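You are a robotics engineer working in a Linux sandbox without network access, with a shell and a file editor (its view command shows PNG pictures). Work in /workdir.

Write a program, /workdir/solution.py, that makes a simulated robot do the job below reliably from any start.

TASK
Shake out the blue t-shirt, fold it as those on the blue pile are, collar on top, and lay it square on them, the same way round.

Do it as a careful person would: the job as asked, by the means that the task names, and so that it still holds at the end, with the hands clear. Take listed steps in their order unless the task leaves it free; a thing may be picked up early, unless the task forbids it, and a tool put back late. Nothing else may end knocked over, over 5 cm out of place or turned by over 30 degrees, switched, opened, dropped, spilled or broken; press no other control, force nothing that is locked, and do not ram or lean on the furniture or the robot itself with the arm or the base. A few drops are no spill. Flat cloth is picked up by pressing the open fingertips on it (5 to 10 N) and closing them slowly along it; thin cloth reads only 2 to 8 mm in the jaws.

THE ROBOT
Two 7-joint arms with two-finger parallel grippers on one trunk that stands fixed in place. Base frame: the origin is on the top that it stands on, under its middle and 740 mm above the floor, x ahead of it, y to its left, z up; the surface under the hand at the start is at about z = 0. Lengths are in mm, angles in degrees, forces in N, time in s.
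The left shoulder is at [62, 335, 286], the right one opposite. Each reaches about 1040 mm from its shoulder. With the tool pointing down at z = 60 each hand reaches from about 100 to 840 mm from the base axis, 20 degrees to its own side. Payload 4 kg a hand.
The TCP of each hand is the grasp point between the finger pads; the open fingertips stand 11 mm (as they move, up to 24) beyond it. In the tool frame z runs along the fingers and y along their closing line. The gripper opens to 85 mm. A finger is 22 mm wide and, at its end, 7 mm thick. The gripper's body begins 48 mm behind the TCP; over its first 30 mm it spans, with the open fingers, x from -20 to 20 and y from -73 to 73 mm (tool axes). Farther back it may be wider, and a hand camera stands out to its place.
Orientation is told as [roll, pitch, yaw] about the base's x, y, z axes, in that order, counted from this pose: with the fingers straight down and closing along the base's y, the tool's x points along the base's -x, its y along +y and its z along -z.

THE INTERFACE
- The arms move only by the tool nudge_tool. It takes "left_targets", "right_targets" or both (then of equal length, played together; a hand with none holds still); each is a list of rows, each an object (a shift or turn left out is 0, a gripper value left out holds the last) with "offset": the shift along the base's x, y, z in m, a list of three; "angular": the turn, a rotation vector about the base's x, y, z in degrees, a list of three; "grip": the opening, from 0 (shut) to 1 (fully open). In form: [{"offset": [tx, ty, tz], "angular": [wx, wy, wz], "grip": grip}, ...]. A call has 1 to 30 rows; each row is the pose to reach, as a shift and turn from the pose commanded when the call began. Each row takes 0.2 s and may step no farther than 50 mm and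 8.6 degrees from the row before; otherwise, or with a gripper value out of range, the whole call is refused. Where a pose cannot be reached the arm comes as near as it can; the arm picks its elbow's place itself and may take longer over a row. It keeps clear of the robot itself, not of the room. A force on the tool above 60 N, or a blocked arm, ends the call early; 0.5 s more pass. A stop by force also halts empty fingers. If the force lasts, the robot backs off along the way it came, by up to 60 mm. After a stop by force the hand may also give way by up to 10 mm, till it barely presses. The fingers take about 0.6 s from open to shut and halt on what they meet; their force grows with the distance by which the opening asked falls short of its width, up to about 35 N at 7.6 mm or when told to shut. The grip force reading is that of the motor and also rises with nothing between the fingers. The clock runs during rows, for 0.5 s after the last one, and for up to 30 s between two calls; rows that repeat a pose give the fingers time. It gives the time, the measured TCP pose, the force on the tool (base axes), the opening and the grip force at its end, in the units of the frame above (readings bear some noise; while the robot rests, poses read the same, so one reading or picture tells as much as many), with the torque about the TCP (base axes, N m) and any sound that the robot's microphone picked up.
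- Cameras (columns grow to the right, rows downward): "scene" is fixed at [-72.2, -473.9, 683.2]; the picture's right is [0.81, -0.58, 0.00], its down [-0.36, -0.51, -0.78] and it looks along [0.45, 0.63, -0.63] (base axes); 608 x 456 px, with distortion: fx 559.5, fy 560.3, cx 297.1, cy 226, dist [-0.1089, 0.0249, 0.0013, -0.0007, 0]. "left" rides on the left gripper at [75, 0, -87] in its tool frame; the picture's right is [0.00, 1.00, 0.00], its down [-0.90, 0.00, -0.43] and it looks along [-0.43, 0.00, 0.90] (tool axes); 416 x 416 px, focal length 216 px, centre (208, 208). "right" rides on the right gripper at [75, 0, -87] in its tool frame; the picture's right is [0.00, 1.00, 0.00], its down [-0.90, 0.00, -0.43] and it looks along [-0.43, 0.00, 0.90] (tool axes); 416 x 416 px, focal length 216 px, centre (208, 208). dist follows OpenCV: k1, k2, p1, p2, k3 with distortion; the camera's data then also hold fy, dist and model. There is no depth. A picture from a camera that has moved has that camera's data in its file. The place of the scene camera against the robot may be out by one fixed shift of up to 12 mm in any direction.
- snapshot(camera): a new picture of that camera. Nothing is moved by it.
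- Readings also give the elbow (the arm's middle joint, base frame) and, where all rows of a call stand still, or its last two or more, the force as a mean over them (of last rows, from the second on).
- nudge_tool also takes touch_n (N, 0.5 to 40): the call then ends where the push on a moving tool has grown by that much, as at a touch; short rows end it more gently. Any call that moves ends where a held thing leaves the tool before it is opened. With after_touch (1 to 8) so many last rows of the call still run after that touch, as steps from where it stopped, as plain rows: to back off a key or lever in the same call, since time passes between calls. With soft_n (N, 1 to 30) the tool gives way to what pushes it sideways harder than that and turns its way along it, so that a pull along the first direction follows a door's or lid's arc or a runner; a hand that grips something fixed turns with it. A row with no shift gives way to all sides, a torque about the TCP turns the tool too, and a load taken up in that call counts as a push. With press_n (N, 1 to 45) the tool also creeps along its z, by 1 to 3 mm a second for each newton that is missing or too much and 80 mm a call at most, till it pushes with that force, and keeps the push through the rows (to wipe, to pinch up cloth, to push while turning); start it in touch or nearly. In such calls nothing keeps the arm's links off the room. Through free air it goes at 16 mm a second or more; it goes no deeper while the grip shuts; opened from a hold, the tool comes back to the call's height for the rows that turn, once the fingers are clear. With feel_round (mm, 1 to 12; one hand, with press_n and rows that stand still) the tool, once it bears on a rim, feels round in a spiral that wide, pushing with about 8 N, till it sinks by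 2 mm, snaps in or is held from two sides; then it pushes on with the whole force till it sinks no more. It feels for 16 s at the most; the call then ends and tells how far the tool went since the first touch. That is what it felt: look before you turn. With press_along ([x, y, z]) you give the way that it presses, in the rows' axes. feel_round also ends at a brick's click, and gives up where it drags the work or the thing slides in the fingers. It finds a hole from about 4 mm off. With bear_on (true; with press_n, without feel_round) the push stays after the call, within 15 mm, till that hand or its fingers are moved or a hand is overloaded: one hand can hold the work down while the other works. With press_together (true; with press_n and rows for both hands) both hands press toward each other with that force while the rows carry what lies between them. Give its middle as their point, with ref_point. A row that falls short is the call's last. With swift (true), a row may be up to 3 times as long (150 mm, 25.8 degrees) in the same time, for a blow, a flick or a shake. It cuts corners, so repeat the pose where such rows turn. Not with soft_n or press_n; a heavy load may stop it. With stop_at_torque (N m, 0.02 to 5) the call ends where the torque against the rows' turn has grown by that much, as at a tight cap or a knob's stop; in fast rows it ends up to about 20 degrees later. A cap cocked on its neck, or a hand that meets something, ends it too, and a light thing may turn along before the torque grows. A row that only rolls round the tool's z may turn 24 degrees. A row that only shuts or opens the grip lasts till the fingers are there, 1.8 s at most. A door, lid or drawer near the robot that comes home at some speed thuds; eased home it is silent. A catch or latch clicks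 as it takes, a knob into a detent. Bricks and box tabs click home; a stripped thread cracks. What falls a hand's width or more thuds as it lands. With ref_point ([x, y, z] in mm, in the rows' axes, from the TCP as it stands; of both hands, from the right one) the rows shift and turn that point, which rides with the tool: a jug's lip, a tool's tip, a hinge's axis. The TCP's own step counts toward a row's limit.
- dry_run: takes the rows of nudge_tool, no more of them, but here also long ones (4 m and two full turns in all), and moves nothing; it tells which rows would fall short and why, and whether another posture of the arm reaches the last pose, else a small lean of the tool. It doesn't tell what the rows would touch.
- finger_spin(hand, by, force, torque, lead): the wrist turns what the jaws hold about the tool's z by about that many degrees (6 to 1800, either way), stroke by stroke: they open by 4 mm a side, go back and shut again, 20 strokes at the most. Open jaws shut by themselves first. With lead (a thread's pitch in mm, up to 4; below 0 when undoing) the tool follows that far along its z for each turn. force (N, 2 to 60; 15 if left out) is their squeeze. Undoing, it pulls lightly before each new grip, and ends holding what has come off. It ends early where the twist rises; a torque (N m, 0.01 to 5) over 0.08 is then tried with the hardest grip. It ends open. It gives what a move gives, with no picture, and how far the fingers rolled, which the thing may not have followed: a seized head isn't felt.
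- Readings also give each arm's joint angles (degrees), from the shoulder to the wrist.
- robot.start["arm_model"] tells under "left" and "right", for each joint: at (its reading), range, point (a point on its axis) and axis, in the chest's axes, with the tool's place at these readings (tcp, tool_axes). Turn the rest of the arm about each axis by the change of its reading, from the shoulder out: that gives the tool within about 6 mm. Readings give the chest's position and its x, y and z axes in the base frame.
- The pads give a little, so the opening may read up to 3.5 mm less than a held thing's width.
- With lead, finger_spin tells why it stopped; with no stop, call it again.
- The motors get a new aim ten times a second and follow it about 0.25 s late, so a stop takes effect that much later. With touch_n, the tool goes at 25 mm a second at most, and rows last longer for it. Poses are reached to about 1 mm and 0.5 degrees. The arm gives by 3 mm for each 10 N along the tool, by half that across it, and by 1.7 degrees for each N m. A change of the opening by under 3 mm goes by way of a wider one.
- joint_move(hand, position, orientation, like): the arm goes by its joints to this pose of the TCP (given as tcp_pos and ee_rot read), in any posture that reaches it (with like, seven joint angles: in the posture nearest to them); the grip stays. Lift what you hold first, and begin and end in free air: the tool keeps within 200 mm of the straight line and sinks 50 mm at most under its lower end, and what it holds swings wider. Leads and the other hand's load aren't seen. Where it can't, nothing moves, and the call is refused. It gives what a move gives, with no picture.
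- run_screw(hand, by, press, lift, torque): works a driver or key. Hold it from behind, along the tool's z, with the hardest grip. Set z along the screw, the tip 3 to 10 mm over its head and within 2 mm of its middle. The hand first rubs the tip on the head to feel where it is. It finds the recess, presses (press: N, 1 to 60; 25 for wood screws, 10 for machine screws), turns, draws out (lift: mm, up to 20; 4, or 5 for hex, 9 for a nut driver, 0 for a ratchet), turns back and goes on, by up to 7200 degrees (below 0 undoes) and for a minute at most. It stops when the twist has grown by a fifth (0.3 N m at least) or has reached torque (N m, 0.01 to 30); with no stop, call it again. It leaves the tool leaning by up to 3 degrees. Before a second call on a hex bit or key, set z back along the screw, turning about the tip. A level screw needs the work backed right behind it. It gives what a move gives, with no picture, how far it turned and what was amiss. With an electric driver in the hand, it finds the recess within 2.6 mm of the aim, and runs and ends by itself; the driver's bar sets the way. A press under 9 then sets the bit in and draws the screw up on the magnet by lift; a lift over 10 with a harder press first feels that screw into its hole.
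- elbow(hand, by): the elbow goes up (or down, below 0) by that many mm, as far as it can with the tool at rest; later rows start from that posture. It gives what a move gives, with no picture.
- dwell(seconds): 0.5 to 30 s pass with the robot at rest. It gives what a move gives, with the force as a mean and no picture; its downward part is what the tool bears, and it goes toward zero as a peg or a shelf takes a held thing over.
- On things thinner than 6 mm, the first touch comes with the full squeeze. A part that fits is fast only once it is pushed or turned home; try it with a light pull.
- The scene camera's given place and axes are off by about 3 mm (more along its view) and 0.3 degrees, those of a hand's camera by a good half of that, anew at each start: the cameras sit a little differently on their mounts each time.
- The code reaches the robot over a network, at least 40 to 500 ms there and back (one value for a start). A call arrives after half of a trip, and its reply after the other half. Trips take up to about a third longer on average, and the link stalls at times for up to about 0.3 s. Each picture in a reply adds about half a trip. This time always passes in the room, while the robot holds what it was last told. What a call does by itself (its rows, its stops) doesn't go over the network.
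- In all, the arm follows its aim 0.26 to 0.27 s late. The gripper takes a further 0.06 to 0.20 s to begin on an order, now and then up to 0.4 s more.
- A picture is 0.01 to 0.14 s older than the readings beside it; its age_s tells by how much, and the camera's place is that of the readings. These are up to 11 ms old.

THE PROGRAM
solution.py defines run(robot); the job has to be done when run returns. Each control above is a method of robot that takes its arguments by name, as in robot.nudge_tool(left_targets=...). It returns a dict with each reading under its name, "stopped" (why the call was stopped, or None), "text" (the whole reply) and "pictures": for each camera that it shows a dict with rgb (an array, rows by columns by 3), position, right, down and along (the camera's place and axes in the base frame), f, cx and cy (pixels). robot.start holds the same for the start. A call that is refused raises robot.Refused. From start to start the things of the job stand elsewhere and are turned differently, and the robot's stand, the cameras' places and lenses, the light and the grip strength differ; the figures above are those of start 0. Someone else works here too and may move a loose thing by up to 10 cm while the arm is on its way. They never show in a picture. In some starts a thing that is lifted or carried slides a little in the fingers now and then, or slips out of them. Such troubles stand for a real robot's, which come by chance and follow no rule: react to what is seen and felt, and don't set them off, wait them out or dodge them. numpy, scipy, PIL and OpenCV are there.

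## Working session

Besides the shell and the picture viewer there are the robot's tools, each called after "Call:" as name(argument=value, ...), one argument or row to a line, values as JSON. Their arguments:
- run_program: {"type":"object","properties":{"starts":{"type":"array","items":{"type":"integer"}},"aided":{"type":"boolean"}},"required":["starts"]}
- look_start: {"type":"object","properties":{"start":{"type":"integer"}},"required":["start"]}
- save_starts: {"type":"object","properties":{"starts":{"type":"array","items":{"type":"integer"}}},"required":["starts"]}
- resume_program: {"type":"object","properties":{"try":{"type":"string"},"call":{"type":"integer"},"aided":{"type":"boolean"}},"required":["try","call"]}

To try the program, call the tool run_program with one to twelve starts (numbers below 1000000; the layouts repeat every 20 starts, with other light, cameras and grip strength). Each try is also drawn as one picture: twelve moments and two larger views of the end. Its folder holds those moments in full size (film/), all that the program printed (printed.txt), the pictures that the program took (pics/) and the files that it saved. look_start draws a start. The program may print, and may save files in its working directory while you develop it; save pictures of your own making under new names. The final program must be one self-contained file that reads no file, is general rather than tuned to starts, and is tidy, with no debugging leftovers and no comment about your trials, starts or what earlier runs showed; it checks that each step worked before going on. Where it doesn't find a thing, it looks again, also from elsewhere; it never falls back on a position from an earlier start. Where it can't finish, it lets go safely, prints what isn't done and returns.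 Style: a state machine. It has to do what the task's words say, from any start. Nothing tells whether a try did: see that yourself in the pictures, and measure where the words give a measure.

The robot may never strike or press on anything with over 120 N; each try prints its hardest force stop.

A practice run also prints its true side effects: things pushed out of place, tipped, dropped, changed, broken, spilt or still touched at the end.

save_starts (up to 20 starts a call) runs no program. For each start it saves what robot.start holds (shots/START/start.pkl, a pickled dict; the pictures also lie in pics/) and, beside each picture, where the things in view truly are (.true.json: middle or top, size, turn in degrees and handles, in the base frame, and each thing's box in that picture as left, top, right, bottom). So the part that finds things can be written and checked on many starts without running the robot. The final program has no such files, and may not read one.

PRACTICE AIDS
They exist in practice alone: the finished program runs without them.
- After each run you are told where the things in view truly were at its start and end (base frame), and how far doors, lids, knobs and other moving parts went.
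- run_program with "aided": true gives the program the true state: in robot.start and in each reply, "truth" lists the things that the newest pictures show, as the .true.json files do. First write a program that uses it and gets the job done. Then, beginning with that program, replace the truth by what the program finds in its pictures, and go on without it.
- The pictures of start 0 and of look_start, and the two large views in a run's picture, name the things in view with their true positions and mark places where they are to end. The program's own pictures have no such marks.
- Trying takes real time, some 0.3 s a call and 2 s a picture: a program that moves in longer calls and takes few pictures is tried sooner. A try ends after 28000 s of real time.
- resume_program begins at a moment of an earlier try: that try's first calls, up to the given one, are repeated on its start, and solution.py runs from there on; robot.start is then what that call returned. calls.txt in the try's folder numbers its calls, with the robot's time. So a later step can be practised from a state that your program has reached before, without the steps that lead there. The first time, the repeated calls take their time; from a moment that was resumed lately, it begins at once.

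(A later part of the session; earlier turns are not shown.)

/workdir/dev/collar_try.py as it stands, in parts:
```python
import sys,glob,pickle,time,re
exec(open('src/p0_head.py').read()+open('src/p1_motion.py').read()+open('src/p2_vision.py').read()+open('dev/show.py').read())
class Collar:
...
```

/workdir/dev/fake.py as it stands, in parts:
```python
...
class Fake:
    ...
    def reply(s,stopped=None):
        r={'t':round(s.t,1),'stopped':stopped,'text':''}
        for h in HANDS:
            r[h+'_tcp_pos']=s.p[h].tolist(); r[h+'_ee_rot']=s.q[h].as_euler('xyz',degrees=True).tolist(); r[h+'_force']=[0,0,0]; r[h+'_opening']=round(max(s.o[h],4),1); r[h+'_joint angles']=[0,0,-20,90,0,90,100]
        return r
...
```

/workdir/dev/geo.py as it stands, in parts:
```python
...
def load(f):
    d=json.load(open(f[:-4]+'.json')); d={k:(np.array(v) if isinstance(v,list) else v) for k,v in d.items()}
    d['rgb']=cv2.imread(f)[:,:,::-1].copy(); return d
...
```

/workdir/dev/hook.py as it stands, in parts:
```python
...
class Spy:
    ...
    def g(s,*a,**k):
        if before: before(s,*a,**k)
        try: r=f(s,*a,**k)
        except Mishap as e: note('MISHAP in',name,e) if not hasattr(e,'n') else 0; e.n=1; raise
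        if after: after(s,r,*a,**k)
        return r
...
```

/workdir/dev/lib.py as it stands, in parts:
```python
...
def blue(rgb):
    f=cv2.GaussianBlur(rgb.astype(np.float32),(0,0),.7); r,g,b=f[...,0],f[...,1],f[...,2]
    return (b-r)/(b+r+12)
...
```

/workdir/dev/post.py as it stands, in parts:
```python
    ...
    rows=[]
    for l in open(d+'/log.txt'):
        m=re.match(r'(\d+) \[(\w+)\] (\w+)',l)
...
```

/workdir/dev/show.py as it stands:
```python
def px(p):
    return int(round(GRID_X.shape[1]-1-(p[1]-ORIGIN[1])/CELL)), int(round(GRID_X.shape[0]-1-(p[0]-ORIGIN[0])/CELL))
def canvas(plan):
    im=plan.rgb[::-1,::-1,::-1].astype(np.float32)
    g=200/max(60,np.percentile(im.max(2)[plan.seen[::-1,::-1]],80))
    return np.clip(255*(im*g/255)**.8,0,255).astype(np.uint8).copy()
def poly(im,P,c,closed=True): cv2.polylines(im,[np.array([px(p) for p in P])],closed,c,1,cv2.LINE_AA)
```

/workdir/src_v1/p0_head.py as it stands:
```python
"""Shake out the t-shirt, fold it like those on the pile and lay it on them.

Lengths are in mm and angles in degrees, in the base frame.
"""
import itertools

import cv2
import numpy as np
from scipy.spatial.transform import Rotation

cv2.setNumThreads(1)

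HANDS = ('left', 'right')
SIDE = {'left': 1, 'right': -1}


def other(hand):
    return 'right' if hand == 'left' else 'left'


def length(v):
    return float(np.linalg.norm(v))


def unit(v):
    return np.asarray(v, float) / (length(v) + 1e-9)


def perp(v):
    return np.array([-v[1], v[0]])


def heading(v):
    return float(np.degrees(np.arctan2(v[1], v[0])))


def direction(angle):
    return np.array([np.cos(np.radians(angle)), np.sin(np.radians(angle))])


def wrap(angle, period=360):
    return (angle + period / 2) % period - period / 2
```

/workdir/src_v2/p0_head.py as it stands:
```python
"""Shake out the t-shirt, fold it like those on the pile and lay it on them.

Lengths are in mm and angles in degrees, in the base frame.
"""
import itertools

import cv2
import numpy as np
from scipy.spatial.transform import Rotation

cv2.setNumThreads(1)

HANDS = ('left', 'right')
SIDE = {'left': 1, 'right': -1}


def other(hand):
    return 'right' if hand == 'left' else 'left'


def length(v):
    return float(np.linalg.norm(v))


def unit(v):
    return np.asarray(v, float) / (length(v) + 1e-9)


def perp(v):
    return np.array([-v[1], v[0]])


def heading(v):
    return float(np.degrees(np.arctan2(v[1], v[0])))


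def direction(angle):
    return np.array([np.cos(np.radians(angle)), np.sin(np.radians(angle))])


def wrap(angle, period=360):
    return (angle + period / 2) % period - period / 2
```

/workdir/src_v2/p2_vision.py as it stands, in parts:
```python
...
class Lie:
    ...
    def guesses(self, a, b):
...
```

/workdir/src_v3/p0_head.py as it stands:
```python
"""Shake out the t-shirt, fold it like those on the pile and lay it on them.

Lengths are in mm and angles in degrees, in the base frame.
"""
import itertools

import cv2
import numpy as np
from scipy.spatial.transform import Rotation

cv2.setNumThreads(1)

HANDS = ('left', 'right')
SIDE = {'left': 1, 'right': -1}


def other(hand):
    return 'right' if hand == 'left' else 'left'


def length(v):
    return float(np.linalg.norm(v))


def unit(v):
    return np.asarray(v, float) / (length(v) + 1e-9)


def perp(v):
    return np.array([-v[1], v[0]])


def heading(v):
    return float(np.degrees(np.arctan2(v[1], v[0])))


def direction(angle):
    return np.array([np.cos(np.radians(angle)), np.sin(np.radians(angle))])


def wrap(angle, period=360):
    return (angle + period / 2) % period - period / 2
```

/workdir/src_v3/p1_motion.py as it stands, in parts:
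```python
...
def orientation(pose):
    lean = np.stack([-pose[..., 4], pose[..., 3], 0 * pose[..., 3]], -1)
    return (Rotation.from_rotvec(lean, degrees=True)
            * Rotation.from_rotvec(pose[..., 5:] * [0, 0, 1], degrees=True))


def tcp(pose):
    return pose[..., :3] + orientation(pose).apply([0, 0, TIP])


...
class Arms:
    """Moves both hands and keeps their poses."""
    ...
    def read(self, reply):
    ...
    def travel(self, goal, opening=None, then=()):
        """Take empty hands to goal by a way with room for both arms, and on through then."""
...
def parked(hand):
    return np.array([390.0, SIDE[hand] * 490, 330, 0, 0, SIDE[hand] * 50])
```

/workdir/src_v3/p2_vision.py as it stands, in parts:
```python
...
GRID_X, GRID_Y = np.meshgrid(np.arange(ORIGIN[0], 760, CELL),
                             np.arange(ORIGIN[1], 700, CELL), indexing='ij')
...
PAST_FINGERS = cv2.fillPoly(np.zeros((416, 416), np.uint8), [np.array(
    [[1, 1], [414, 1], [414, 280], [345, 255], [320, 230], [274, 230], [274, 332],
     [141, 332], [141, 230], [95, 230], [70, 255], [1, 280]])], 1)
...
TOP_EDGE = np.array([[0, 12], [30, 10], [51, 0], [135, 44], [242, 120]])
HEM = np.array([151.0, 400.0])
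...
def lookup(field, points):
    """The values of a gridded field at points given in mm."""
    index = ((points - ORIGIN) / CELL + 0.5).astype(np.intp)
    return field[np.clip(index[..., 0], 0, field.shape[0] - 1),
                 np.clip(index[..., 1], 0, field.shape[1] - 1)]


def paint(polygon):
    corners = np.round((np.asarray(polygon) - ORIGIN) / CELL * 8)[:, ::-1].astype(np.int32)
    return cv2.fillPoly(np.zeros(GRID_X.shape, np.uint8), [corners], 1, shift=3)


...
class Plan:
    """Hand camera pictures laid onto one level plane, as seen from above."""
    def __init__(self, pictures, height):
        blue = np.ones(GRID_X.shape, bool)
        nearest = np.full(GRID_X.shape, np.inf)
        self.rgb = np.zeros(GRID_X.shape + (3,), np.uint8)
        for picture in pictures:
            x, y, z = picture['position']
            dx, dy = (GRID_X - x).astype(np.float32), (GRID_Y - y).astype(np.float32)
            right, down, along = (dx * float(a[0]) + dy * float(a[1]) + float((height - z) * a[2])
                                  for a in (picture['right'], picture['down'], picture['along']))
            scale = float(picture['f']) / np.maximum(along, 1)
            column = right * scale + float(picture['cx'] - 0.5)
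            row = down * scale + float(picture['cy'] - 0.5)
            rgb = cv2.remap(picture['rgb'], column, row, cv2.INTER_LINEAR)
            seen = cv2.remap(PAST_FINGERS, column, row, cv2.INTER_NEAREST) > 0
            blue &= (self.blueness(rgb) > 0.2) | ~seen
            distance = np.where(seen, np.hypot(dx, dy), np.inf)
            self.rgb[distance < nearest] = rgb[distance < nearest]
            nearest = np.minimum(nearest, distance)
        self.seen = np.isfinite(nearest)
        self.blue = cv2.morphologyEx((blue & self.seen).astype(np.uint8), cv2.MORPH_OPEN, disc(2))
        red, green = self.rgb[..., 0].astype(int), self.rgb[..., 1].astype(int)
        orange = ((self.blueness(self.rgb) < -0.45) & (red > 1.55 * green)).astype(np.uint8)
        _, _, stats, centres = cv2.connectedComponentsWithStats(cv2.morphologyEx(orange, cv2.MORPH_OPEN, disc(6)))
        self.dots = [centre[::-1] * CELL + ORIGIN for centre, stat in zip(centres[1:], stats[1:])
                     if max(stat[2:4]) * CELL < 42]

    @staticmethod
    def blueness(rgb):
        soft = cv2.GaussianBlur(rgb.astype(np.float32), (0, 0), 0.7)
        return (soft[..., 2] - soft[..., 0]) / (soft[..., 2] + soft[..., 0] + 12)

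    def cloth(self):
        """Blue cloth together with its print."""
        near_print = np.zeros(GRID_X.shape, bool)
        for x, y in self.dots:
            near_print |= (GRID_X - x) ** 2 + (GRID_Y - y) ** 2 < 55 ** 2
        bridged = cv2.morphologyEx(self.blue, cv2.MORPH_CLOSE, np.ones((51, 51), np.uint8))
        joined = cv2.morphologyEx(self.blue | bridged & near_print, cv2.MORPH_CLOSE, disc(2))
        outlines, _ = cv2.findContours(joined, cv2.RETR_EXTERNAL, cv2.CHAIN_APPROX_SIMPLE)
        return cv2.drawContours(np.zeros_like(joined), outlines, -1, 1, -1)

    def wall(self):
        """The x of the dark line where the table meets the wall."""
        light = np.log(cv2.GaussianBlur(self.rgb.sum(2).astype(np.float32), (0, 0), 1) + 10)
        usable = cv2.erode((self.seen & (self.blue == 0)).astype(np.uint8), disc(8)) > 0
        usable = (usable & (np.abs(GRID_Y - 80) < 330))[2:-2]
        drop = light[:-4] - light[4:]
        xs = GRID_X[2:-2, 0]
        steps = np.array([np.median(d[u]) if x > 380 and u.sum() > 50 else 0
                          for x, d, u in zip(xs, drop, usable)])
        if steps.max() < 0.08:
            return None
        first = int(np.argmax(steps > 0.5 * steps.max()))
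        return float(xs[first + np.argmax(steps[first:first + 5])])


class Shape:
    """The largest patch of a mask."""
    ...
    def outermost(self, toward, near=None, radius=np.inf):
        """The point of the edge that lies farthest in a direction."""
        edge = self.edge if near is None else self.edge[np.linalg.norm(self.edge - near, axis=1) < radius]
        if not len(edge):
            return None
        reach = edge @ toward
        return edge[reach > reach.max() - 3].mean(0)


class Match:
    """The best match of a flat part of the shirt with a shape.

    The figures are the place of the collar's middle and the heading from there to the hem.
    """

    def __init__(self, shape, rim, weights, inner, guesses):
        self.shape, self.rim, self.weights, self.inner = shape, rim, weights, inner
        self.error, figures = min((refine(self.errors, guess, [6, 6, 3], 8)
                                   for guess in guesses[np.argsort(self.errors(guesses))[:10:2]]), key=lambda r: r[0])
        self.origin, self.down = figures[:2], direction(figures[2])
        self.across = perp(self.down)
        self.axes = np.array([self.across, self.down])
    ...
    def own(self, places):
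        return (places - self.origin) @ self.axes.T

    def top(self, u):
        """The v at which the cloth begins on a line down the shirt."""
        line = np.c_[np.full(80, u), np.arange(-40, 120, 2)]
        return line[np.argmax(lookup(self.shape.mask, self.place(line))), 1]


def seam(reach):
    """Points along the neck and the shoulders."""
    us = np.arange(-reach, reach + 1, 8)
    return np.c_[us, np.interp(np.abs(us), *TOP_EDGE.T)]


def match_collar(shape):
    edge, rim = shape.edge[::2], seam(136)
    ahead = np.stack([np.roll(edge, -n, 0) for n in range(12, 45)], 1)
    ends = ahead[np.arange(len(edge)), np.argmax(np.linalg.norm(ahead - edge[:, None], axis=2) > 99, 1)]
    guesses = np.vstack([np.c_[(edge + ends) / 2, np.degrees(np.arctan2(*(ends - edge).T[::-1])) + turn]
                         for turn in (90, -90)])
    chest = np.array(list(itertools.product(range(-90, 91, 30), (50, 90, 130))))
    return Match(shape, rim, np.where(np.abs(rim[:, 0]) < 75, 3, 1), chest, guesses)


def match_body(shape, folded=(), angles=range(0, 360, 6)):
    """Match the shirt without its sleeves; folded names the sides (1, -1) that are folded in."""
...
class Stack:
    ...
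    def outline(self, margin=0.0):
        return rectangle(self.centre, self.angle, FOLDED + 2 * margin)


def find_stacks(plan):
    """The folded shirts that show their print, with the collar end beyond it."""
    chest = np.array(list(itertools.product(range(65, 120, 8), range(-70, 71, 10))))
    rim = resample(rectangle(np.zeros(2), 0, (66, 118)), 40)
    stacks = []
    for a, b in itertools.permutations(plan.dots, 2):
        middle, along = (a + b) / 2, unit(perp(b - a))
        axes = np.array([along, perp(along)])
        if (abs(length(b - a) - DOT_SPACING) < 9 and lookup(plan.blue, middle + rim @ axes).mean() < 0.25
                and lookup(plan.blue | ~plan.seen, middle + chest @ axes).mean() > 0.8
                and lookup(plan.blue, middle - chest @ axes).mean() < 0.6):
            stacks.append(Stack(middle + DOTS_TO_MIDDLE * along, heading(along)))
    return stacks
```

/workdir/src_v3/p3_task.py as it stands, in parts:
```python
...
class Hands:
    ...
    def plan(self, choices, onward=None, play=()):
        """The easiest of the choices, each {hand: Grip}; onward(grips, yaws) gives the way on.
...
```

```bash
cd /workdir && cat > dev/t3.py <<'E'

import time
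def run(robot):
    A=Arms(robot); A.wall=525
    def say(t,h): print(t,h,A.pose[h].round(),np.round(A.reply[h+'_joint angles']),'t',A.reply['t'],time.ctime()[11:19],flush=True)
    def jm(h,pose,like):
        try: A.read(robot.joint_move(hand=h,position=tcp(pose).tolist(),orientation=orientation(pose).as_euler('xyz',degrees=True).tolist(),like=like)); say('jm',h); return True
        except robot.Refused as e: print('refused',e); return False
    def go(h,p,t):
        try: A.travel({h:p,other(h):parked(other(h))})
        except Mishap as e: print(e)
        say(t,h)
    for h,q5 in (('left',170),('right',-170),('right',170),('left',-170)):
        k=SIDE[h]; P=np.array([335.,-60*k,150,-16,24*k,0]); look=np.array([295.,175*k,455,0,0,0])
        go(h,P,'low')
        q=np.array(A.reply[h+'_joint angles']); q[4],q[5],q[6]=q5,-q[5],wrap(q[6]+180)
        jm(h,P,q.tolist())
        go(h,look,'look')
        go(h,P,'low')
        easy=[45*k,18,-14,123,0,12,140]
        if not (q5<0 and jm(h,P,easy)):
            A.read(robot.elbow(hand=h,by=300)); say('elbow',h)
            jm(h,P,easy)
        go(h,look,'look')
E
cat src/p0_head.py src/p1_motion.py dev/t3.py > solution.py
```

```text
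(no output)
```

Call:
run_program(
  starts=[47],
  aided=true,
)

```text
start 47: the program ran to its end; ended at 134 s after 26 calls; force stops 0; side effects: none; picture: runs/011_start47/film.png
truly, at the start (base frame, mm): blue t-shirt middle [125.0, 134.0, 22.0]; folded blue t-shirt middle [305.0, -265.0, 31.0], turned -89.0 degrees; folded blue t-shirt middle [315.0, -261.0, 10.0], turned -91.0 degrees
truly, at the end (base frame, mm): blue t-shirt middle [125.0, 134.0, 22.0]; folded blue t-shirt middle [305.0, -265.0, 31.0], turned -89.0 degrees; folded blue t-shirt middle [315.0, -261.0, 10.0], turned -91.0 degrees; yellow plug middle [171.0, -628.0, 6.0], turned 179.0 degrees; tape player middle [318.0, -780.0, 38.0], turned -90.0 degrees
88.] t 3.1 05:04:13
jm left [335. -61. 150. -16.  24.  -0.] [ 54.  17.   1. 125. 169. -10. -43.] t 10.7 05:04:20
look left [296. 175. 455.  -0.  -0.   0.] [ 118.   21.  122.   79.  162. -111.   -2.] t 17.7 05:04:27
low left [333. -61. 148. -16.  24.   0.] [109.  37.  80. 126. 100. -44.  21.] t 20.1 05:04:30
elbow left [333. -61. 148. -16.  24.   0.] [ 78.  18.  29. 126. 129. -14.  -5.] t 22.7 05:04:32
jm left [335. -60. 150. -16.  24.   0.] [ 53.  17.  -1. 125.  -5.   9. 131.] t 30.5 05:04:40
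look left [296. 175. 454.   0.   0.  -0.] [ 44.  -4.  11.  79.   0. 105. 147.] t 33.0 05:04:42
low right [336.  59. 152. -16. -24.   0.] [ 39.  18. -18. 124.  29.  11.  98.] t 37.3 05:04:45
jm right [335.  60. 151. -16. -24.   0.] [  41.   18.  -16.  124. -157.  -10.  -76.] t 47.5 05:04:52
look right [ 296. -173.  454.    0.   -0.    0.] [ -48.   15. -105.   76. -164. -107.  -53.] t 51.4 05:04:55
low right [335.  58. 149. -16. -24.  -0.] [  21.   23.  -43.  124. -120.  -18. -111.] t 54.0 05:04:57
jm right [335.  60. 150. -16. -24.  -0.] [ 22.  22. -41. 124.  59.  17.  69.] t 64.0 05:05:05
look right [ 294. -176.  456.    0.   -0.    0.] [ -47.   18. -108.   77.   18.  108.  124.] t 66.6 05:05:08
low right [335.  62. 146. -16. -23.  -0.] [ 24.  23. -39. 123.  58.  17.  70.] t 69.3 05:05:11
jm right [335.  60. 150. -16. -24.   0.] [ 54.  17.   1. 125. 171. -10. -45.] t 76.0 05:05:18
look right [ 293. -176.  454.   -0.   -0.   -0.] [ -37.   -5.  -61.   77.  175. -105.  -25.] t 81.4 05:05:25
low right [338.  60. 150. -16. -23.   0.] [ -94.  -23. -134.  123.  117.  -23.    9.] t 84.7 05:05:30
elbow right [337.  61. 151. -16. -24.   0.] [-101.  -20. -143.  123.  123.  -19.    4.] t 85.9 05:05:31
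jm right [335.  59. 150. -16. -24.  -0.] [ 22.  22. -42. 124.  61.  18.  67.] t 92.1 05:05:37
look right [ 295. -174.  453.    0.   -0.    0.] [ -46.   18. -107.   77.   17.  108.  124.] t 94.7 05:05:41
low left [335. -59. 152. -16.  24.   0.] [ 59.  17.   6. 125. -19.  10. 145.] t 98.9 05:05:46
jm left [335. -59. 150. -16.  24.  -0.] [  42.   18.  -15.  124. -158.  -11.  -76.] t 111.1 05:05:59
look left [295. 173. 456.   0.   0.   0.] [ -48.   16. -106.   76. -164. -107.  -54.] t 115.0 05:06:04
low left [334. -58. 151. -16.  24.   0.] [  21.   22.  -42.  124. -120.  -18. -112.] t 117.7 05:06:07
jm left [335. -60. 150. -16.  24.  -0.] [ 52.  17.  -1. 125.  -7.   9. 133.] t 131.0 05:06:22
look left [298. 176. 456.   0.  -0.   0.] [ 45.  -3.  11.  78.   1. 105. 146.] t 134.2 05:06:26
```

```bash
cd /workdir && python - <<'E'
import re
p='src/p2_vision.py'; s=open(p).read()
s=s.replace("""            rgb = cv2.remap(picture['rgb'], column, row, cv2.INTER_LINEAR)
            seen = cv2.remap(PAST_FINGERS, column, row, cv2.INTER_NEAREST) > 0
            blue &= (self.blueness(rgb) > 0.2) | ~seen
""","""            rgb = cv2.remap(self.balanced(picture['rgb']), column, row, cv2.INTER_LINEAR)
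            seen = cv2.remap(PAST_FINGERS, column, row, cv2.INTER_NEAREST) > 0
            blue &= (self.blueness(rgb) > 0.26) | ~seen
""")
s=s.replace("""        red, green = self.rgb[..., 0].astype(int), self.rgb[..., 1].astype(int)
        orange = ((self.blueness(self.rgb) < -0.45) & (red > 1.55 * green)).astype(np.uint8)
""","""        red, green = self.rgb[..., 0].astype(int), self.rgb[..., 1].astype(int)
        self.pale = (red > 110) & (self.blue == 0)
        orange = ((self.blueness(self.rgb) < -0.33) & (red > 1.35 * green)).astype(np.uint8)
""")
s=s.replace("""    @staticmethod
    def blueness(rgb):""","""    @staticmethod
    def balanced(rgb):
        \"\"\"The picture, scaled so that the table, which is its brighter half, looks light grey.\"\"\"
        pixels = rgb[PAST_FINGERS > 0]
        light = pixels.sum(1)
        table = np.median(pixels[light >= np.median(light)], 0)
        return np.clip(rgb * (170 / np.maximum(table, 1)), 0, 255).astype(np.uint8)

    @staticmethod
    def blueness(rgb):""")
s=s.replace('''def match_collar(shape):
    edge, rim = shape.edge[::2], seam(136)''','''def match_collar(shape, angle=None):
    """Match the neck and the shoulders; angle is the heading to the hem, if that is roughly known."""
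    edge, rim = shape.edge[::2], seam(136)''')
s=s.replace('''                         for turn in (90, -90)])
    chest''','''                         for turn in (90, -90)])
    if angle is not None:
        guesses[:, 2] = angle + np.clip(wrap(guesses[:, 2] - angle), -15, 15)
    chest''')
open(p,'w').write(s)
E
cat > dev/rec2.py <<'E'
import sys,glob,pickle,re
exec(''.join(open(f'src/{f}.py').read() for f in ('p0_head','p1_motion','p2_vision')))
exec(open('dev/show.py').read())
ims=[]
for d in sorted(sum((glob.glob(f'runs/{r}_*') for r in sys.argv[1:]),[])):
    for k in range(1,40):
        try: L=pickle.load(open(f'{d}/look{k}.pkl','rb'))
        except FileNotFoundError: break
        P=Plan(L['pictures'],3); T=Plan(L['pictures'],39); st=find_stacks(T)
        b=P.blueness(P.rgb); 
        sh=Shape(P.cloth()&(1-paint(st[0].outline(24))) if st and st[0].centre[1]<-200 else P.cloth()&(GRID_Y>-150))
        if not sh.area: print(d,k,'none'); continue
        inner=sh.distance<-6
        print(d[5:],k,str(L.get('done'))[:9],'wall',P.wall(),'stacks',[(s.centre.round().astype(int).tolist(),round(s.angle)) for s in st],'area',int(sh.area),'blue',np.percentile(b[inner&~P.pale],[2,50]).round(2),'pale',int((inner&P.pale).sum()*4),'other',int((P.blue.sum()*4-(P.blue&sh.mask).sum()*4)))
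E
python dev/rec2.py 010 | sed 's/010_start//; s/stacks//' | cut -c1-150
```

```text
41 1 None wall 626.0  [([401, -266], 1)] area 23348 blue [0.34 0.36] pale 0 other 20456
41 2 None wall 624.0  [([402, -264], 2)] area 53604 blue [0.32 0.36] pale 0 other 23964
41 3 None wall 624.0  [([402, -264], 1)] area 55816 blue [0.32 0.36] pale 0 other 24136
41 4 spread wall 626.0  [([401, -265], 2)] area 71000 blue [0.33 0.35] pale 1148 other 20296
41 5 spread wall 628.0  [([401, -265], 2)] area 112416 blue [0.34 0.36] pale 0 other 20828
41 6 hem wall 626.0  [([401, -265], 1)] area 115244 blue [0.34 0.36] pale 0 other 20816
41 7 shoulders wall 626.0  [([401, -265], 2)] area 122884 blue [0.35 0.37] pale 0 other 20756
41 8 hem wall 628.0  [([401, -266], 2)] area 111020 blue [0.34 0.36] pale 0 other 20424
41 9 shoulders wall 626.0  [([401, -265], 2)] area 124008 blue [0.35 0.36] pale 0 other 20824
41 10 hem wall 628.0  [([401, -265], 2)] area 123964 blue [0.34 0.36] pale 0 other 20968
41 11 None wall 628.0  [([401, -266], 1)] area 95532 blue [0.33 0.36] pale 0 other 20632
41 12 None wall 626.0  [([401, -265], 2)] area 68364 blue [0.32 0.35] pale 0 other 20344
41 13 None wall 626.0  [([401, -265], 1)] area 32292 blue [0.33 0.36] pale 0 other 20536
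41 14 None wall 624.0  [([401, -264], 2)] area 36688 blue [0.33 0.36] pale 0 other 24116
41 15 None wall 628.0  [] area 49208 blue [0.31 0.34] pale 0 other 3136
41 16 spread wall 628.0  [([401, -265], 2)] area 57692 blue [0.34 0.36] pale 0 other 20396
42 1 None wall 622.0  [([401, -262], 1), ([570, -506], 42), ([601, -536], 2)] area 23560 blue [0.36 0.37] pale 0 other 20644
42 2 None wall 624.0  [([401, -260], 1)] area 46988 blue [0.35 0.38] pale 0 other 23836
42 3 None wall 624.0  [] area 40492 blue [0.34 0.39] pale 0 other 3116
42 4 spread wall 624.0  [([401, -263], 1)] area 84064 blue [0.35 0.37] pale 0 other 20768
42 5 None wall 624.0  [([401, -260], 1)] area 46860 blue [-0.1   0.38] pale 5404 other 23812
42 6 None wall 622.0  [] area 31952 blue [0.36 0.39] pale 0 other 3176
42 7 spread wall 622.0  [([401, -263], 1)] area 59620 blue [0.35 0.37] pale 720 other 20728
42 8 spread wall 622.0  [([401, -263], 1)] area 99412 blue [0.36 0.38] pale 0 other 20852
42 9 None wall 624.0  [([401, -260], 1)] area 47864 blue [0.35 0.37] pale 0 other 23608
42 10 None wall 438.0  [] area 48360 blue [0.36 0.4 ] pale 0 other 3280
42 11 spread wall 622.0  [([401, -263], 1)] area 73380 blue [0.34 0.37] pale 160 other 20708
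42 12 shoulders wall 624.0  [([320, 90], 8), ([401, -263], 1)] area 104580 blue [0.07 0.38] pale 8692 other 21064
42 13 None wall 624.0  [] area 45340 blue [0.36 0.38] pale 0 other 3212
42 14 None wall 624.0  [([401, -260], 1)] area 55300 blue [0.35 0.38] pale 0 other 23808
42 15 spread wall 624.0  [([401, -263], 1)] area 59524 blue [-0.04  0.37] pale 4004 other 20684
42 16 spread wall 624.0  [([401, -263], 1)] area 114748 blue [0.35 0.37] pale 0 other 20940
42 17 hem wall 624.0  [([402, -263], 1)] area 123832 blue [0.36 0.38] pale 0 other 20948
43 1 None wall 624.0  [([403, -362], 1)] area 18808 blue [0.34 0.36] pale 0 other 23300
43 2 None wall 628.0  [([403, -361], 1)] area 35212 blue [0.33 0.36] pale 0 other 22108
43 3 None wall 624.0  [] area 47844 blue [0.32 0.35] pale 0 other 1300
43 4 spread wall 624.0  [([403, -362], 1)] area 76536 blue [0.21 0.35] pale 2980 other 20452
43 5 shoulders wall 626.0  [([403, -363], 1)] area 107836 blue [0.05 0.35] pale 9984 other 20412
43 6 None wall 628.0  [([403, -361], 1)] area 49248 blue [-0.06  0.35] pale 8712 other 22128
43 7 None wall 624.0  [([50, 668], 128)] area 48528 blue [0.32 0.34] pale 0 other 2204
43 8 spread wall 624.0  [([403, -363], 1)] area 85484 blue [-0.05  0.35] pale 10564 other 20444
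43 9 shoulders wall 624.0  [([403, -362], 2)] area 116684 blue [0.06 0.35] pale 10484 other 20388
43 10 hem wall 624.0  [([403, -362], 1)] area 105128 blue [0.33 0.35] pale 0 other 20444
43 11 None wall 624.0  [([50, 669], 126)] area 53412 blue [0.32 0.34] pale 0 other 2552
43 12 None wall 628.0  [([403, -361], 1)] area 52764 blue [0.34 0.36] pale 0 other 22296
43 13 spread wall 624.0  [([403, -362], 1)] area 78756 blue [0.13 0.35] pale 2524 other 20420
43 14 shoulders wall 624.0  [([403, -362], 1)] area 115656 blue [0.05 0.36] pale 10148 other 20456
43 15 hem wall 626.0  [([403, -363], 0)] area 123300 blue [0.34 0.36] pale 0 other 20468
44 1 None wall 626.0  [([402, -362], 1)] area 23612 blue [0.36 0.37] pale 0 other 22392
44 2 None wall 626.0  [([402, -361], 2)] area 40192 blue [0.35 0.37] pale 0 other 23644
44 3 None wall 626.0  [([99, 676], 71)] area 49312 blue [0.35 0.38] pale 0 other 1676
44 4 spread wall 626.0  [([402, -362], 2)] area 36672 blue [0.35 0.37] pale 0 other 22480
44 5 spread wall 626.0  [([402, -362], 2)] area 33296 blue [0.35 0.37] pale 0 other 22464
44 6 None wall 626.0  [] area 38120 blue [0.35 0.37] pale 0 other 2856
44 7 None wall 626.0  [([402, -362], 1)] area 40900 blue [0.36 0.37] pale 0 other 23768
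44 8 None wall 626.0  [] area 51888 blue [-0.47  0.37] pale 7628 other 1764
44 9 spread wall 626.0  [([402, -362], 1)] area 75988 blue [0.34 0.37] pale 568 other 22412
44 10 None wall 626.0  [] area 46076 blue [-0.48  0.37] pale 5512 other 2396
44 11 None wall 626.0  [([54, 669], 127)] area 41532 blue [0.08 0.38] pale 1812 other 2200
44 12 spread wall 626.0  [([402, -362], 2)] area 78664 blue [0.34 0.37] pale 576 other 22456
44 13 spread wall 626.0  [([402, -362], 2), ([574, -522], 46)] area 89752 blue [-0.07  0.37] pale 8208 other 22488
44 14 spread wall 626.0  [([402, -362], 2), ([521, 184], 122)] area 71940 blue [0.18 0.37] pale 3992 other 22496
44 15 None wall 626.0  [] area 38292 blue [0.35 0.38] pale 0 other 4644
44 16 None wall 626.0  [([402, -362], 1)] area 47740 blue [0.35 0.37] pale 0 other 23992
47 1 None wall 526.0  [([303, -263], 1)] area 22952 blue [0.38 0.4 ] pale 0 other 22176
47 2 None wall 528.0  [] area 45804 blue [0.38 0.41] pale 0 other 1156
47 3 None wall 528.0  [([304, -262], 2)] area 44300 blue [0.36 0.38] pale 0 other 24428
47 4 spread wall 528.0  [([303, -263], 1)] area 71468 blue [0.37 0.39] pale 792 other 22288
47 5 spread wall 526.0  [([303, -262], 2)] area 85092 blue [0.37 0.39] pale 0 other 22356
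47 6 shoulders wall 526.0  [([303, -263], 1)] area 123272 blue [0.37 0.39] pale 0 other 22644
47 7 hem wall 528.0  [([303, -262], 2)] area 119860 blue [0.38 0.39] pale 0 other 22388
47 8 shoulders wall 528.0  [([304, -262], 2)] area 129088 blue [0.39 0.4 ] pale 0 other 22596
47 9 None wall 526.0  [([303, -263], 2)] area 99816 blue [0.37 0.39] pale 0 other 22516
47 10 None wall 528.0  [([303, -262], 2)] area 76788 blue [0.36 0.39] pale 0 other 22248
47 11 None wall 528.0  [([303, -262], 2)] area 33204 blue [0.38 0.41] pale 0 other 22316
47 12 placed wall 526.0  [([275, -259], 4)] area 992 blue [0.53 0.54] pale 0 other 26132
47 13 None wall 528.0  [([303, -262], 2)] area 14968 blue [-0.3   0.37] pale 3048 other 22160
47 14 None wall 528.0  [([304, -261], 2)] area 45416 blue [0.36 0.4 ] pale 0 other 24460
49 1 None wall 528.0  [([303, -264], 2)] area 6444 blue [0.36 0.38] pale 0 other 24152
49 2 None wall 530.0  [([304, -263], 2)] area 21384 blue [0.37 0.4 ] pale 0 other 23308
49 3 None wall 528.0  [([304, -264], 2)] area 49380 blue [0.35 0.38] pale 0 other 24772
49 4 None wall 530.0  [] area 50632 blue [0.36 0.38] pale 0 other 1268
49 5 spread wall 528.0  [([303, -264], 2)] area 62740 blue [0.36 0.38] pale 0 other 22664
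49 6 spread wall 528.0  [([303, -264], 2)] area 109004 blue [0.09 0.38] pale 9488 other 22772
49 7 shoulders wall 528.0  [([303, -264], 2)] area 114428 blue [0.08 0.38] pale 10468 other 22688
49 8 None wall 528.0  [([304, -264], 2)] area 47600 blue [0.12 0.38] pale 4544 other 24972
49 9 None wall 530.0  [] area 44208 blue [-0.05  0.38] pale 5048 other 1152
49 10 spread wall 528.0  [([303, -264], 2)] area 98772 blue [0.35 0.37] pale 0 other 22980
49 11 spread wall 528.0  [([303, -264], 2), ([405, 109], 87)] area 71452 blue [0.35 0.38] pale 1056 other 22724
49 12 spread wall 528.0  [([303, -264], 2)] area 90736 blue [0.35 0.37] pale 0 other 22704
49 13 None wall 530.0  [] area 36136 blue [0.36 0.38] pale 0 other 1352
49 14 None wall 528.0  [([304, -264], 2)] area 29984 blue [0.35 0.37] pale 0 other 24868
49 15 spread wall 528.0  [([304, -264], 2)] area 104468 blue [0.35 0.37] pale 0 other 23020
49 16 spread wall 528.0  [([303, -264], 2), ([388, 114], 80)] area 88064 blue [-0.02  0.38] pale 10900 other 22888
49 17 spread wall 528.0  [([303, -264], 2)] area 104076 blue [0.37 0.38] pale 0 other 22944
```

```bash
cd /workdir && python - <<'E'
p='src/p2_vision.py'; s=open(p).read()
s=s.replace("self.blueness(rgb) > 0.26","self.blueness(rgb) > 0.23")
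s=s.replace('''    def wall(self):
        """The x of the dark line where the table meets the wall."""''','''    def wall(self, beyond):
        """The x of the dark line where the table meets the wall."""''')
s=s.replace("if x > 380 and u.sum() > 50","if x > beyond and u.sum() > 50")
s=s.replace("""lookup(plan.blue, middle + rim @ axes).mean() < 0.25
                and lookup(plan.blue | ~plan.seen, middle + chest @ axes).mean() > 0.8
""","""lookup(plan.pale, middle + rim @ axes).mean() > 0.7
                and lookup(plan.blue, middle + chest @ axes).mean() > 0.75
""")
s=s.replace('''        return edge[reach > reach.max() - 3].mean(0)
''','''        return edge[reach > reach.max() - 3].mean(0)

    def end_corners(self, toward):
        """The corners of the end that lies toward a direction, by their side of it (1 or -1)."""
        return {sign: self.outermost(unit(toward + sign * perp(toward))) for sign in (1, -1)}

    def has_square_end(self, toward):
        """Whether that end is as straight and as wide as the hem."""
        first, second = self.end_corners(toward).values()
        line = np.linspace(first, second, 20)
        inward = unit(perp(first - second))
        inside = [line[2:-2] + inward * depth for depth in (50, 100, 150)]
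        return (abs(length(first - second) - 2 * HEM[0]) < 35 and np.abs(lookup(self.distance, line)).max() < 14
                and lookup(self.mask, np.array(inside)).mean() > 0.93)
''')
open(p,'w').write(s)
E
cat > dev/rec2.py <<'E'
import sys,glob,pickle,re
exec(''.join(open(f'src/{f}.py').read() for f in ('p0_head','p1_motion','p2_vision')))
exec(open('dev/show.py').read())
ims=[]
for d in sorted(sum((glob.glob(f'runs/{r}_*') for r in sys.argv[1:]),[])):
    log=open(d+'/log.txt').read().split('\n')
    for k in range(1,40):
        try: L=pickle.load(open(f'{d}/look{k}.pkl','rb'))
        except FileNotFoundError: break
        P=Plan(L['pictures'],3); T=Plan(L['pictures'],39); st=find_stacks(T)
        if k==1: pile=st[0]; print(d,'wall',P.wall(pile.centre[0]+125),len(st),pile.centre.round())
        sh=Shape(P.cloth()&(1-paint(pile.outline(24))))
        if len(L['pictures'])<2 or sh.area<55000 or L.get('state','survey')!='survey': continue
        w=0
        for l in log:
            m=re.match(r'(\d+) \[\w+\] \w+T .*L (-?\d+) (-?\d+).*R (-?\d+) (-?\d+)',l)
            if m and int(m[1])<L.get('n',0): a=list(map(int,m.groups())); w=np.hypot(a[1]-a[3],a[2]-a[4])
        b=match_body(sh); g=match_collar(sh); a0=heading(b.down) if b.error<11 else 0; c=match_collar(sh,a0); e=sh.end_corners(direction(a0))
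        print(d[5:].replace('_start',':'),k,str(L.get('done'))[:6],f"w {w:.0f} area {sh.area/1000:.0f} body {b.error:.1f}@{heading(b.down):.0f} glob {g.error:.1f}@{heading(g.down):.0f} prior {c.error:.1f}@{heading(c.down):.0f} v{b.own(c.origin)[1]:.0f} hem {length(e[1]-e[-1]):.0f} sq {int(sh.has_square_end(np.array([-1.,0])))} depth {np.ptp(sh.edge[:,0]):.0f} pale {int(((sh.distance<-6)&P.pale).sum()*4)}")
E
python dev/rec2.py 010 009 | cut -c1-150
```

```text
runs/009_start20 wall 580.0 1 [ 358. -314.]
runs/009_start24 wall 628.0 1 [ 405. -362.]
009:24 4 spread w 533 area 100 body 12.1@-35 glob 1.7@-37 prior 2.8@-19 v14 hem 495 sq 0 depth 344 pale 0
009:24 5 None w 208 area 118 body 5.6@1 glob 2.5@1 prior 2.5@1 v-1 hem 265 sq 0 depth 414 pale 0
009:24 6 None w 305 area 127 body 3.2@-4 glob 1.8@-5 prior 1.8@-5 v1 hem 301 sq 0 depth 408 pale 0
009:24 7 None w 305 area 90 body 12.4@176 glob 3.3@14 prior 3.4@14 v401 hem 189 sq 0 depth 406 pale 0
009:24 8 None w 305 area 64 body 18.7@-171 glob 4.6@-8 prior 4.6@-8 v393 hem 118 sq 0 depth 420 pale 0
runs/009_start25 wall 630.0 1 [ 404. -312.]
009:25 4 spread w 534 area 96 body 11.9@-41 glob 1.1@-43 prior 3.3@-21 v19 hem 507 sq 0 depth 322 pale 9976
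009:25 5 None w 289 area 125 body 3.7@6 glob 2.0@6 prior 2.0@6 v5 hem 298 sq 0 depth 408 pale 9492
009:25 6 None w 282 area 123 body 3.3@6 glob 1.3@-1 prior 1.2@-1 v6 hem 295 sq 0 depth 404 pale 10032
009:25 7 None w 282 area 95 body 10.4@-174 glob 3.0@-2 prior 3.7@-175 v2 hem 308 sq 0 depth 408 pale 2788
009:25 8 None w 282 area 64 body 18.9@5 glob 3.4@2 prior 3.4@2 v0 hem 118 sq 0 depth 404 pale 172
runs/009_start26 wall 628.0 1 [ 403. -265.]
009:26 4 spread w 496 area 88 body 15.0@-98 glob 5.0@-19 prior 4.7@-22 v210 hem 462 sq 0 depth 254 pale 5196
009:26 5 spread w 530 area 86 body 15.5@-115 glob 2.5@-47 prior 3.8@-21 v252 hem 485 sq 0 depth 270 pale 0
009:26 6 spread w 352 area 124 body 5.3@-73 glob 1.2@-75 prior 1.2@-75 v-1 hem 258 sq 0 depth 422 pale 10596
009:26 7 None w 279 area 124 body 2.7@2 glob 1.5@1 prior 1.5@1 v0 hem 289 sq 0 depth 404 pale 10880
009:26 8 None w 279 area 92 body 11.0@175 glob 2.3@-0 prior 2.3@-0 v410 hem 185 sq 0 depth 404 pale 4992
009:26 9 None w 279 area 65 body 18.8@-163 glob 4.6@92 prior 5.0@-1 v386 hem 117 sq 0 depth 406 pale 976
runs/009_start28 wall 626.0 1 [ 405. -313.]
009:28 4 spread w 525 area 94 body 13.6@-99 glob 1.8@-37 prior 3.2@-19 v240 hem 490 sq 0 depth 302 pale 0
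009:28 5 None w 249 area 127 body 3.0@-6 glob 1.9@-5 prior 1.9@-5 v-1 hem 271 sq 0 depth 414 pale 0
009:28 6 None w 299 area 128 body 3.7@-1 glob 1.3@-0 prior 1.3@-0 v-2 hem 299 sq 0 depth 410 pale 0
009:28 7 None w 299 area 94 body 11.4@-180 glob 3.2@-2 prior 3.2@-1 v415 hem 207 sq 0 depth 418 pale 0
009:28 8 None w 299 area 64 body 19.6@-166 glob 4.3@-92 prior 5.4@0 v406 hem 117 sq 0 depth 416 pale 0
runs/009_start33 wall 530.0 1 [ 306. -262.]
009:33 3 None w 0 area 62 body 19.4@105 glob 4.5@153 prior 4.4@-21 v160 hem 344 sq 0 depth 246 pale 3068
009:33 6 spread w 490 area 81 body 17.0@-119 glob 4.4@-34 prior 4.5@-35 v245 hem 470 sq 0 depth 248 pale 0
009:33 7 spread w 276 area 98 body 11.6@-3 glob 3.3@7 prior 3.3@7 v0 hem 269 sq 0 depth 376 pale 9464
009:33 8 spread w 436 area 103 body 11.3@80 glob 4.2@178 prior 4.3@9 v99 hem 397 sq 0 depth 344 pale 0
009:33 10 spread w 513 area 78 body 17.3@119 glob 1.9@35 prior 3.4@5 v304 hem 478 sq 0 depth 234 pale 0
009:33 11 None w 258 area 114 body 5.1@-3 glob 1.9@-4 prior 1.9@-4 v3 hem 292 sq 0 depth 390 pale 0
009:33 12 None w 258 area 88 body 13.1@5 glob 2.6@176 prior 2.8@-5 v11 hem 198 sq 0 depth 388 pale 0
runs/010_start41 wall 626.0 1 [ 401. -266.]
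010:41 4 spread w 482 area 72 body 17.8@53 glob 5.1@-153 prior 7.1@-14 v243 hem 473 sq 0 depth 272 pale 1524
010:41 5 spread w 291 area 113 body 5.1@-8 glob 2.8@14 prior 3.1@-7 v1 hem 278 sq 0 depth 400 pale 0
010:41 6 hem w 273 area 116 body 4.4@-1 glob 2.7@21 prior 2.6@21 v23 hem 284 sq 0 depth 394 pale 0
010:41 7 should w 272 area 124 body 4.2@-3 glob 2.1@-2 prior 2.1@-2 v3 hem 284 sq 0 depth 398 pale 0
010:41 8 hem w 290 area 112 body 8.3@5 glob 3.3@-17 prior 3.6@4 v-1 hem 299 sq 0 depth 366 pale 0
010:41 9 should w 273 area 125 body 4.3@1 glob 4.2@-175 prior 4.0@-9 v13 hem 284 sq 0 depth 384 pale 0
010:41 10 hem w 296 area 125 body 3.2@0 glob 2.8@4 prior 2.8@4 v0 hem 306 sq 0 depth 400 pale 0
010:41 16 spread w 488 area 59 body 20.2@134 glob 3.1@172 prior 9.8@22 v275 hem 472 sq 0 depth 262 pale 0
runs/010_start42 wall 622.0 1 [ 401. -262.]
010:42 4 spread w 456 area 85 body 16.2@59 glob 6.0@177 prior 4.2@-17 v94 hem 457 sq 0 depth 260 pale 0
010:42 7 spread w 475 area 61 body 19.0@-72 glob 4.3@176 prior 4.8@24 v126 hem 469 sq 0 depth 232 pale 720
010:42 8 spread w 264 area 100 body 9.6@-179 glob 3.2@-15 prior 4.3@176 v18 hem 251 sq 0 depth 398 pale 0
010:42 11 spread w 498 area 74 body 17.4@-52 glob 2.0@-46 prior 2.7@-24 v33 hem 494 sq 0 depth 244 pale 160
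010:42 12 should w 270 area 105 body 9.6@10 glob 5.1@-10 prior 5.0@-9 v25 hem 269 sq 0 depth 392 pale 8692
010:42 15 spread w 498 area 60 body 20.5@-114 glob 6.3@80 prior 7.3@-30 v278 hem 506 sq 0 depth 268 pale 4004
010:42 16 spread w 456 area 116 body 7.6@-176 glob 3.3@175 prior 3.3@175 v13 hem 292 sq 1 depth 388 pale 0
010:42 17 hem w 296 area 125 body 4.4@91 glob 4.6@-158 prior 3.6@89 v-0 hem 299 sq 0 depth 370 pale 0
runs/010_start43 wall 624.0 1 [ 403. -362.]
010:43 4 spread w 498 area 78 body 16.5@-113 glob 3.1@-40 prior 3.6@-8 v287 hem 496 sq 0 depth 272 pale 2980
010:43 5 should w 274 area 109 body 7.8@-3 glob 4.4@92 prior 4.4@8 v42 hem 291 sq 0 depth 356 pale 9984
010:43 8 spread w 507 area 87 body 14.4@-103 glob 1.9@-40 prior 3.1@-18 v240 hem 493 sq 0 depth 292 pale 10568
010:43 9 should w 265 area 118 body 5.9@-90 glob 2.0@-86 prior 2.0@-86 v5 hem 303 sq 0 depth 418 pale 10484
010:43 10 hem w 300 area 106 body 9.0@4 glob 3.7@34 prior 4.4@-6 v5 hem 303 sq 0 depth 362 pale 0
010:43 13 spread w 488 area 80 body 15.4@115 glob 3.6@44 prior 3.8@25 v266 hem 485 sq 0 depth 278 pale 2524
010:43 14 should w 273 area 117 body 7.2@-1 glob 3.7@13 prior 3.7@13 v33 hem 283 sq 0 depth 382 pale 10148
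010:43 15 hem w 279 area 125 body 3.6@91 glob 3.4@112 prior 3.4@112 v20 hem 292 sq 0 depth 430 pale 0
runs/010_start44 wall 626.0 1 [ 402. -362.]
010:44 9 spread w 468 area 77 body 16.9@-109 glob 4.9@165 prior 5.0@-27 v203 hem 470 sq 0 depth 236 pale 568
010:44 12 spread w 423 area 80 body 16.5@-114 glob 4.7@168 prior 5.3@-26 v207 hem 474 sq 0 depth 258 pale 704
010:44 13 spread w 282 area 91 body 13.6@4 glob 3.2@10 prior 3.2@10 v3 hem 263 sq 0 depth 396 pale 8208
010:44 14 spread w 454 area 73 body 17.5@-50 glob 4.8@168 prior 6.9@29 v163 hem 443 sq 0 depth 270 pale 4232
runs/010_start47 wall 526.0 1 [ 303. -263.]
010:47 4 spread w 423 area 80 body 13.8@72 glob 4.5@166 prior 4.6@-4 v256 hem 398 sq 0 depth 288 pale 6040
010:47 5 spread w 391 area 86 body 13.2@105 glob 1.3@51 prior 3.5@24 v230 hem 414 sq 0 depth 304 pale 0
010:47 6 should w 269 area 124 body 4.4@-4 glob 4.0@19 prior 3.1@-2 v-1 hem 293 sq 0 depth 414 pale 0
010:47 7 hem w 302 area 121 body 6.1@-3 glob 5.1@-8 prior 4.4@4 v12 hem 312 sq 0 depth 388 pale 0
010:47 8 should w 270 area 130 body 5.5@-2 glob 1.2@-1 prior 1.2@-1 v-1 hem 304 sq 0 depth 418 pale 0
runs/010_start49 wall 528.0 1 [ 303. -264.]
010:49 5 spread w 493 area 64 body 18.8@59 glob 3.6@-9 prior 3.6@-9 v80 hem 477 sq 0 depth 210 pale 0
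010:49 6 spread w 266 area 110 body 8.1@-10 glob 1.6@1 prior 1.6@1 v14 hem 270 sq 0 depth 376 pale 9488
010:49 7 should w 267 area 115 body 9.5@86 glob 3.7@104 prior 3.8@105 v27 hem 260 sq 0 depth 406 pale 10468
010:49 10 spread w 443 area 100 body 10.6@95 glob 4.4@-178 prior 4.7@86 v11 hem 283 sq 1 depth 316 pale 0
010:49 11 spread w 319 area 73 body 16.1@-107 glob 4.1@-99 prior 4.7@-9 v142 hem 335 sq 0 depth 346 pale 1212
010:49 12 spread w 414 area 92 body 11.7@-95 glob 3.8@172 prior 4.7@-1 v295 hem 396 sq 1 depth 292 pale 0
010:49 15 spread w 485 area 106 body 10.7@93 glob 4.2@-1 prior 4.6@88 v9 hem 301 sq 1 depth 318 pale 0
010:49 16 spread w 329 area 89 body 13.9@-107 glob 4.4@-108 prior 4.5@-19 v132 hem 317 sq 0 depth 364 pale 10900
010:49 17 spread w 307 area 105 body 9.7@87 glob 3.8@85 prior 3.8@85 v41 hem 285 sq 0 depth 386 pale 0
```

```bash
cd /workdir && cat > /tmp/cal.py <<'E'
import sys,glob,pickle,re
exec(''.join(open(f'src/{f}.py').read() for f in ('p0_head','p1_motion','p2_vision')))
for a in '009_start24:6 009_start25:6 009_start25:5 009_start26:7 009_start28:5 009_start28:6 010_start47:8 010_start41:10 010_start42:17 010_start43:15'.split():
    d,k=a.split(':'); L=pickle.load(open(f'runs/{d}/look{k}.pkl','rb'))
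    P=Plan(L['pictures'],3); st=find_stacks(Plan(pickle.load(open(f'runs/{d}/look1.pkl','rb'))['pictures'],39))
    sh=Shape(P.cloth()&(1-paint(st[0].outline(24)))); b=match_body(sh); o=b.own(sh.edge)
    side=o[(o[:,1]>240)&(o[:,1]<370)]; hem=o[(o[:,1]>330)&(np.abs(o[:,0])<120)]; top=o[(o[:,1]<60)&(np.abs(o[:,0])<120)]
    dv=np.mean(top[:,1]-np.interp(np.abs(top[:,0]),*TOP_EDGE.T))
    print(a,round(b.error,1),'half',np.abs(side[:,0]).mean().round(1),'hem',(hem[:,1].mean()-dv).round(1),'spans',o[:,0].min().round(),o[:,0].max().round())
E
python /tmp/cal.py
```

```text
009_start24:6 3.2 half 153.7 hem 399.9 spans -204.0 188.0
009_start25:6 3.3 half 151.0 hem 391.4 spans -220.0 204.0
009_start25:5 3.7 half 152.6 hem 392.6 spans -239.0 215.0
009_start26:7 2.7 half 150.9 hem 394.1 spans -194.0 212.0
009_start28:5 3.0 half 147.5 hem 403.3 spans -186.0 245.0
009_start28:6 3.7 half 153.1 hem 408.0 spans -192.0 191.0
010_start47:8 5.5 half 157.4 hem 413.5 spans -186.0 204.0
010_start41:10 3.2 half 153.4 hem 396.5 spans -196.0 194.0
010_start42:17 4.4 half 153.8 hem 401.5 spans -192.0 176.0
010_start43:15 3.6 half 150.0 hem 391.5 spans -193.0 237.0
```

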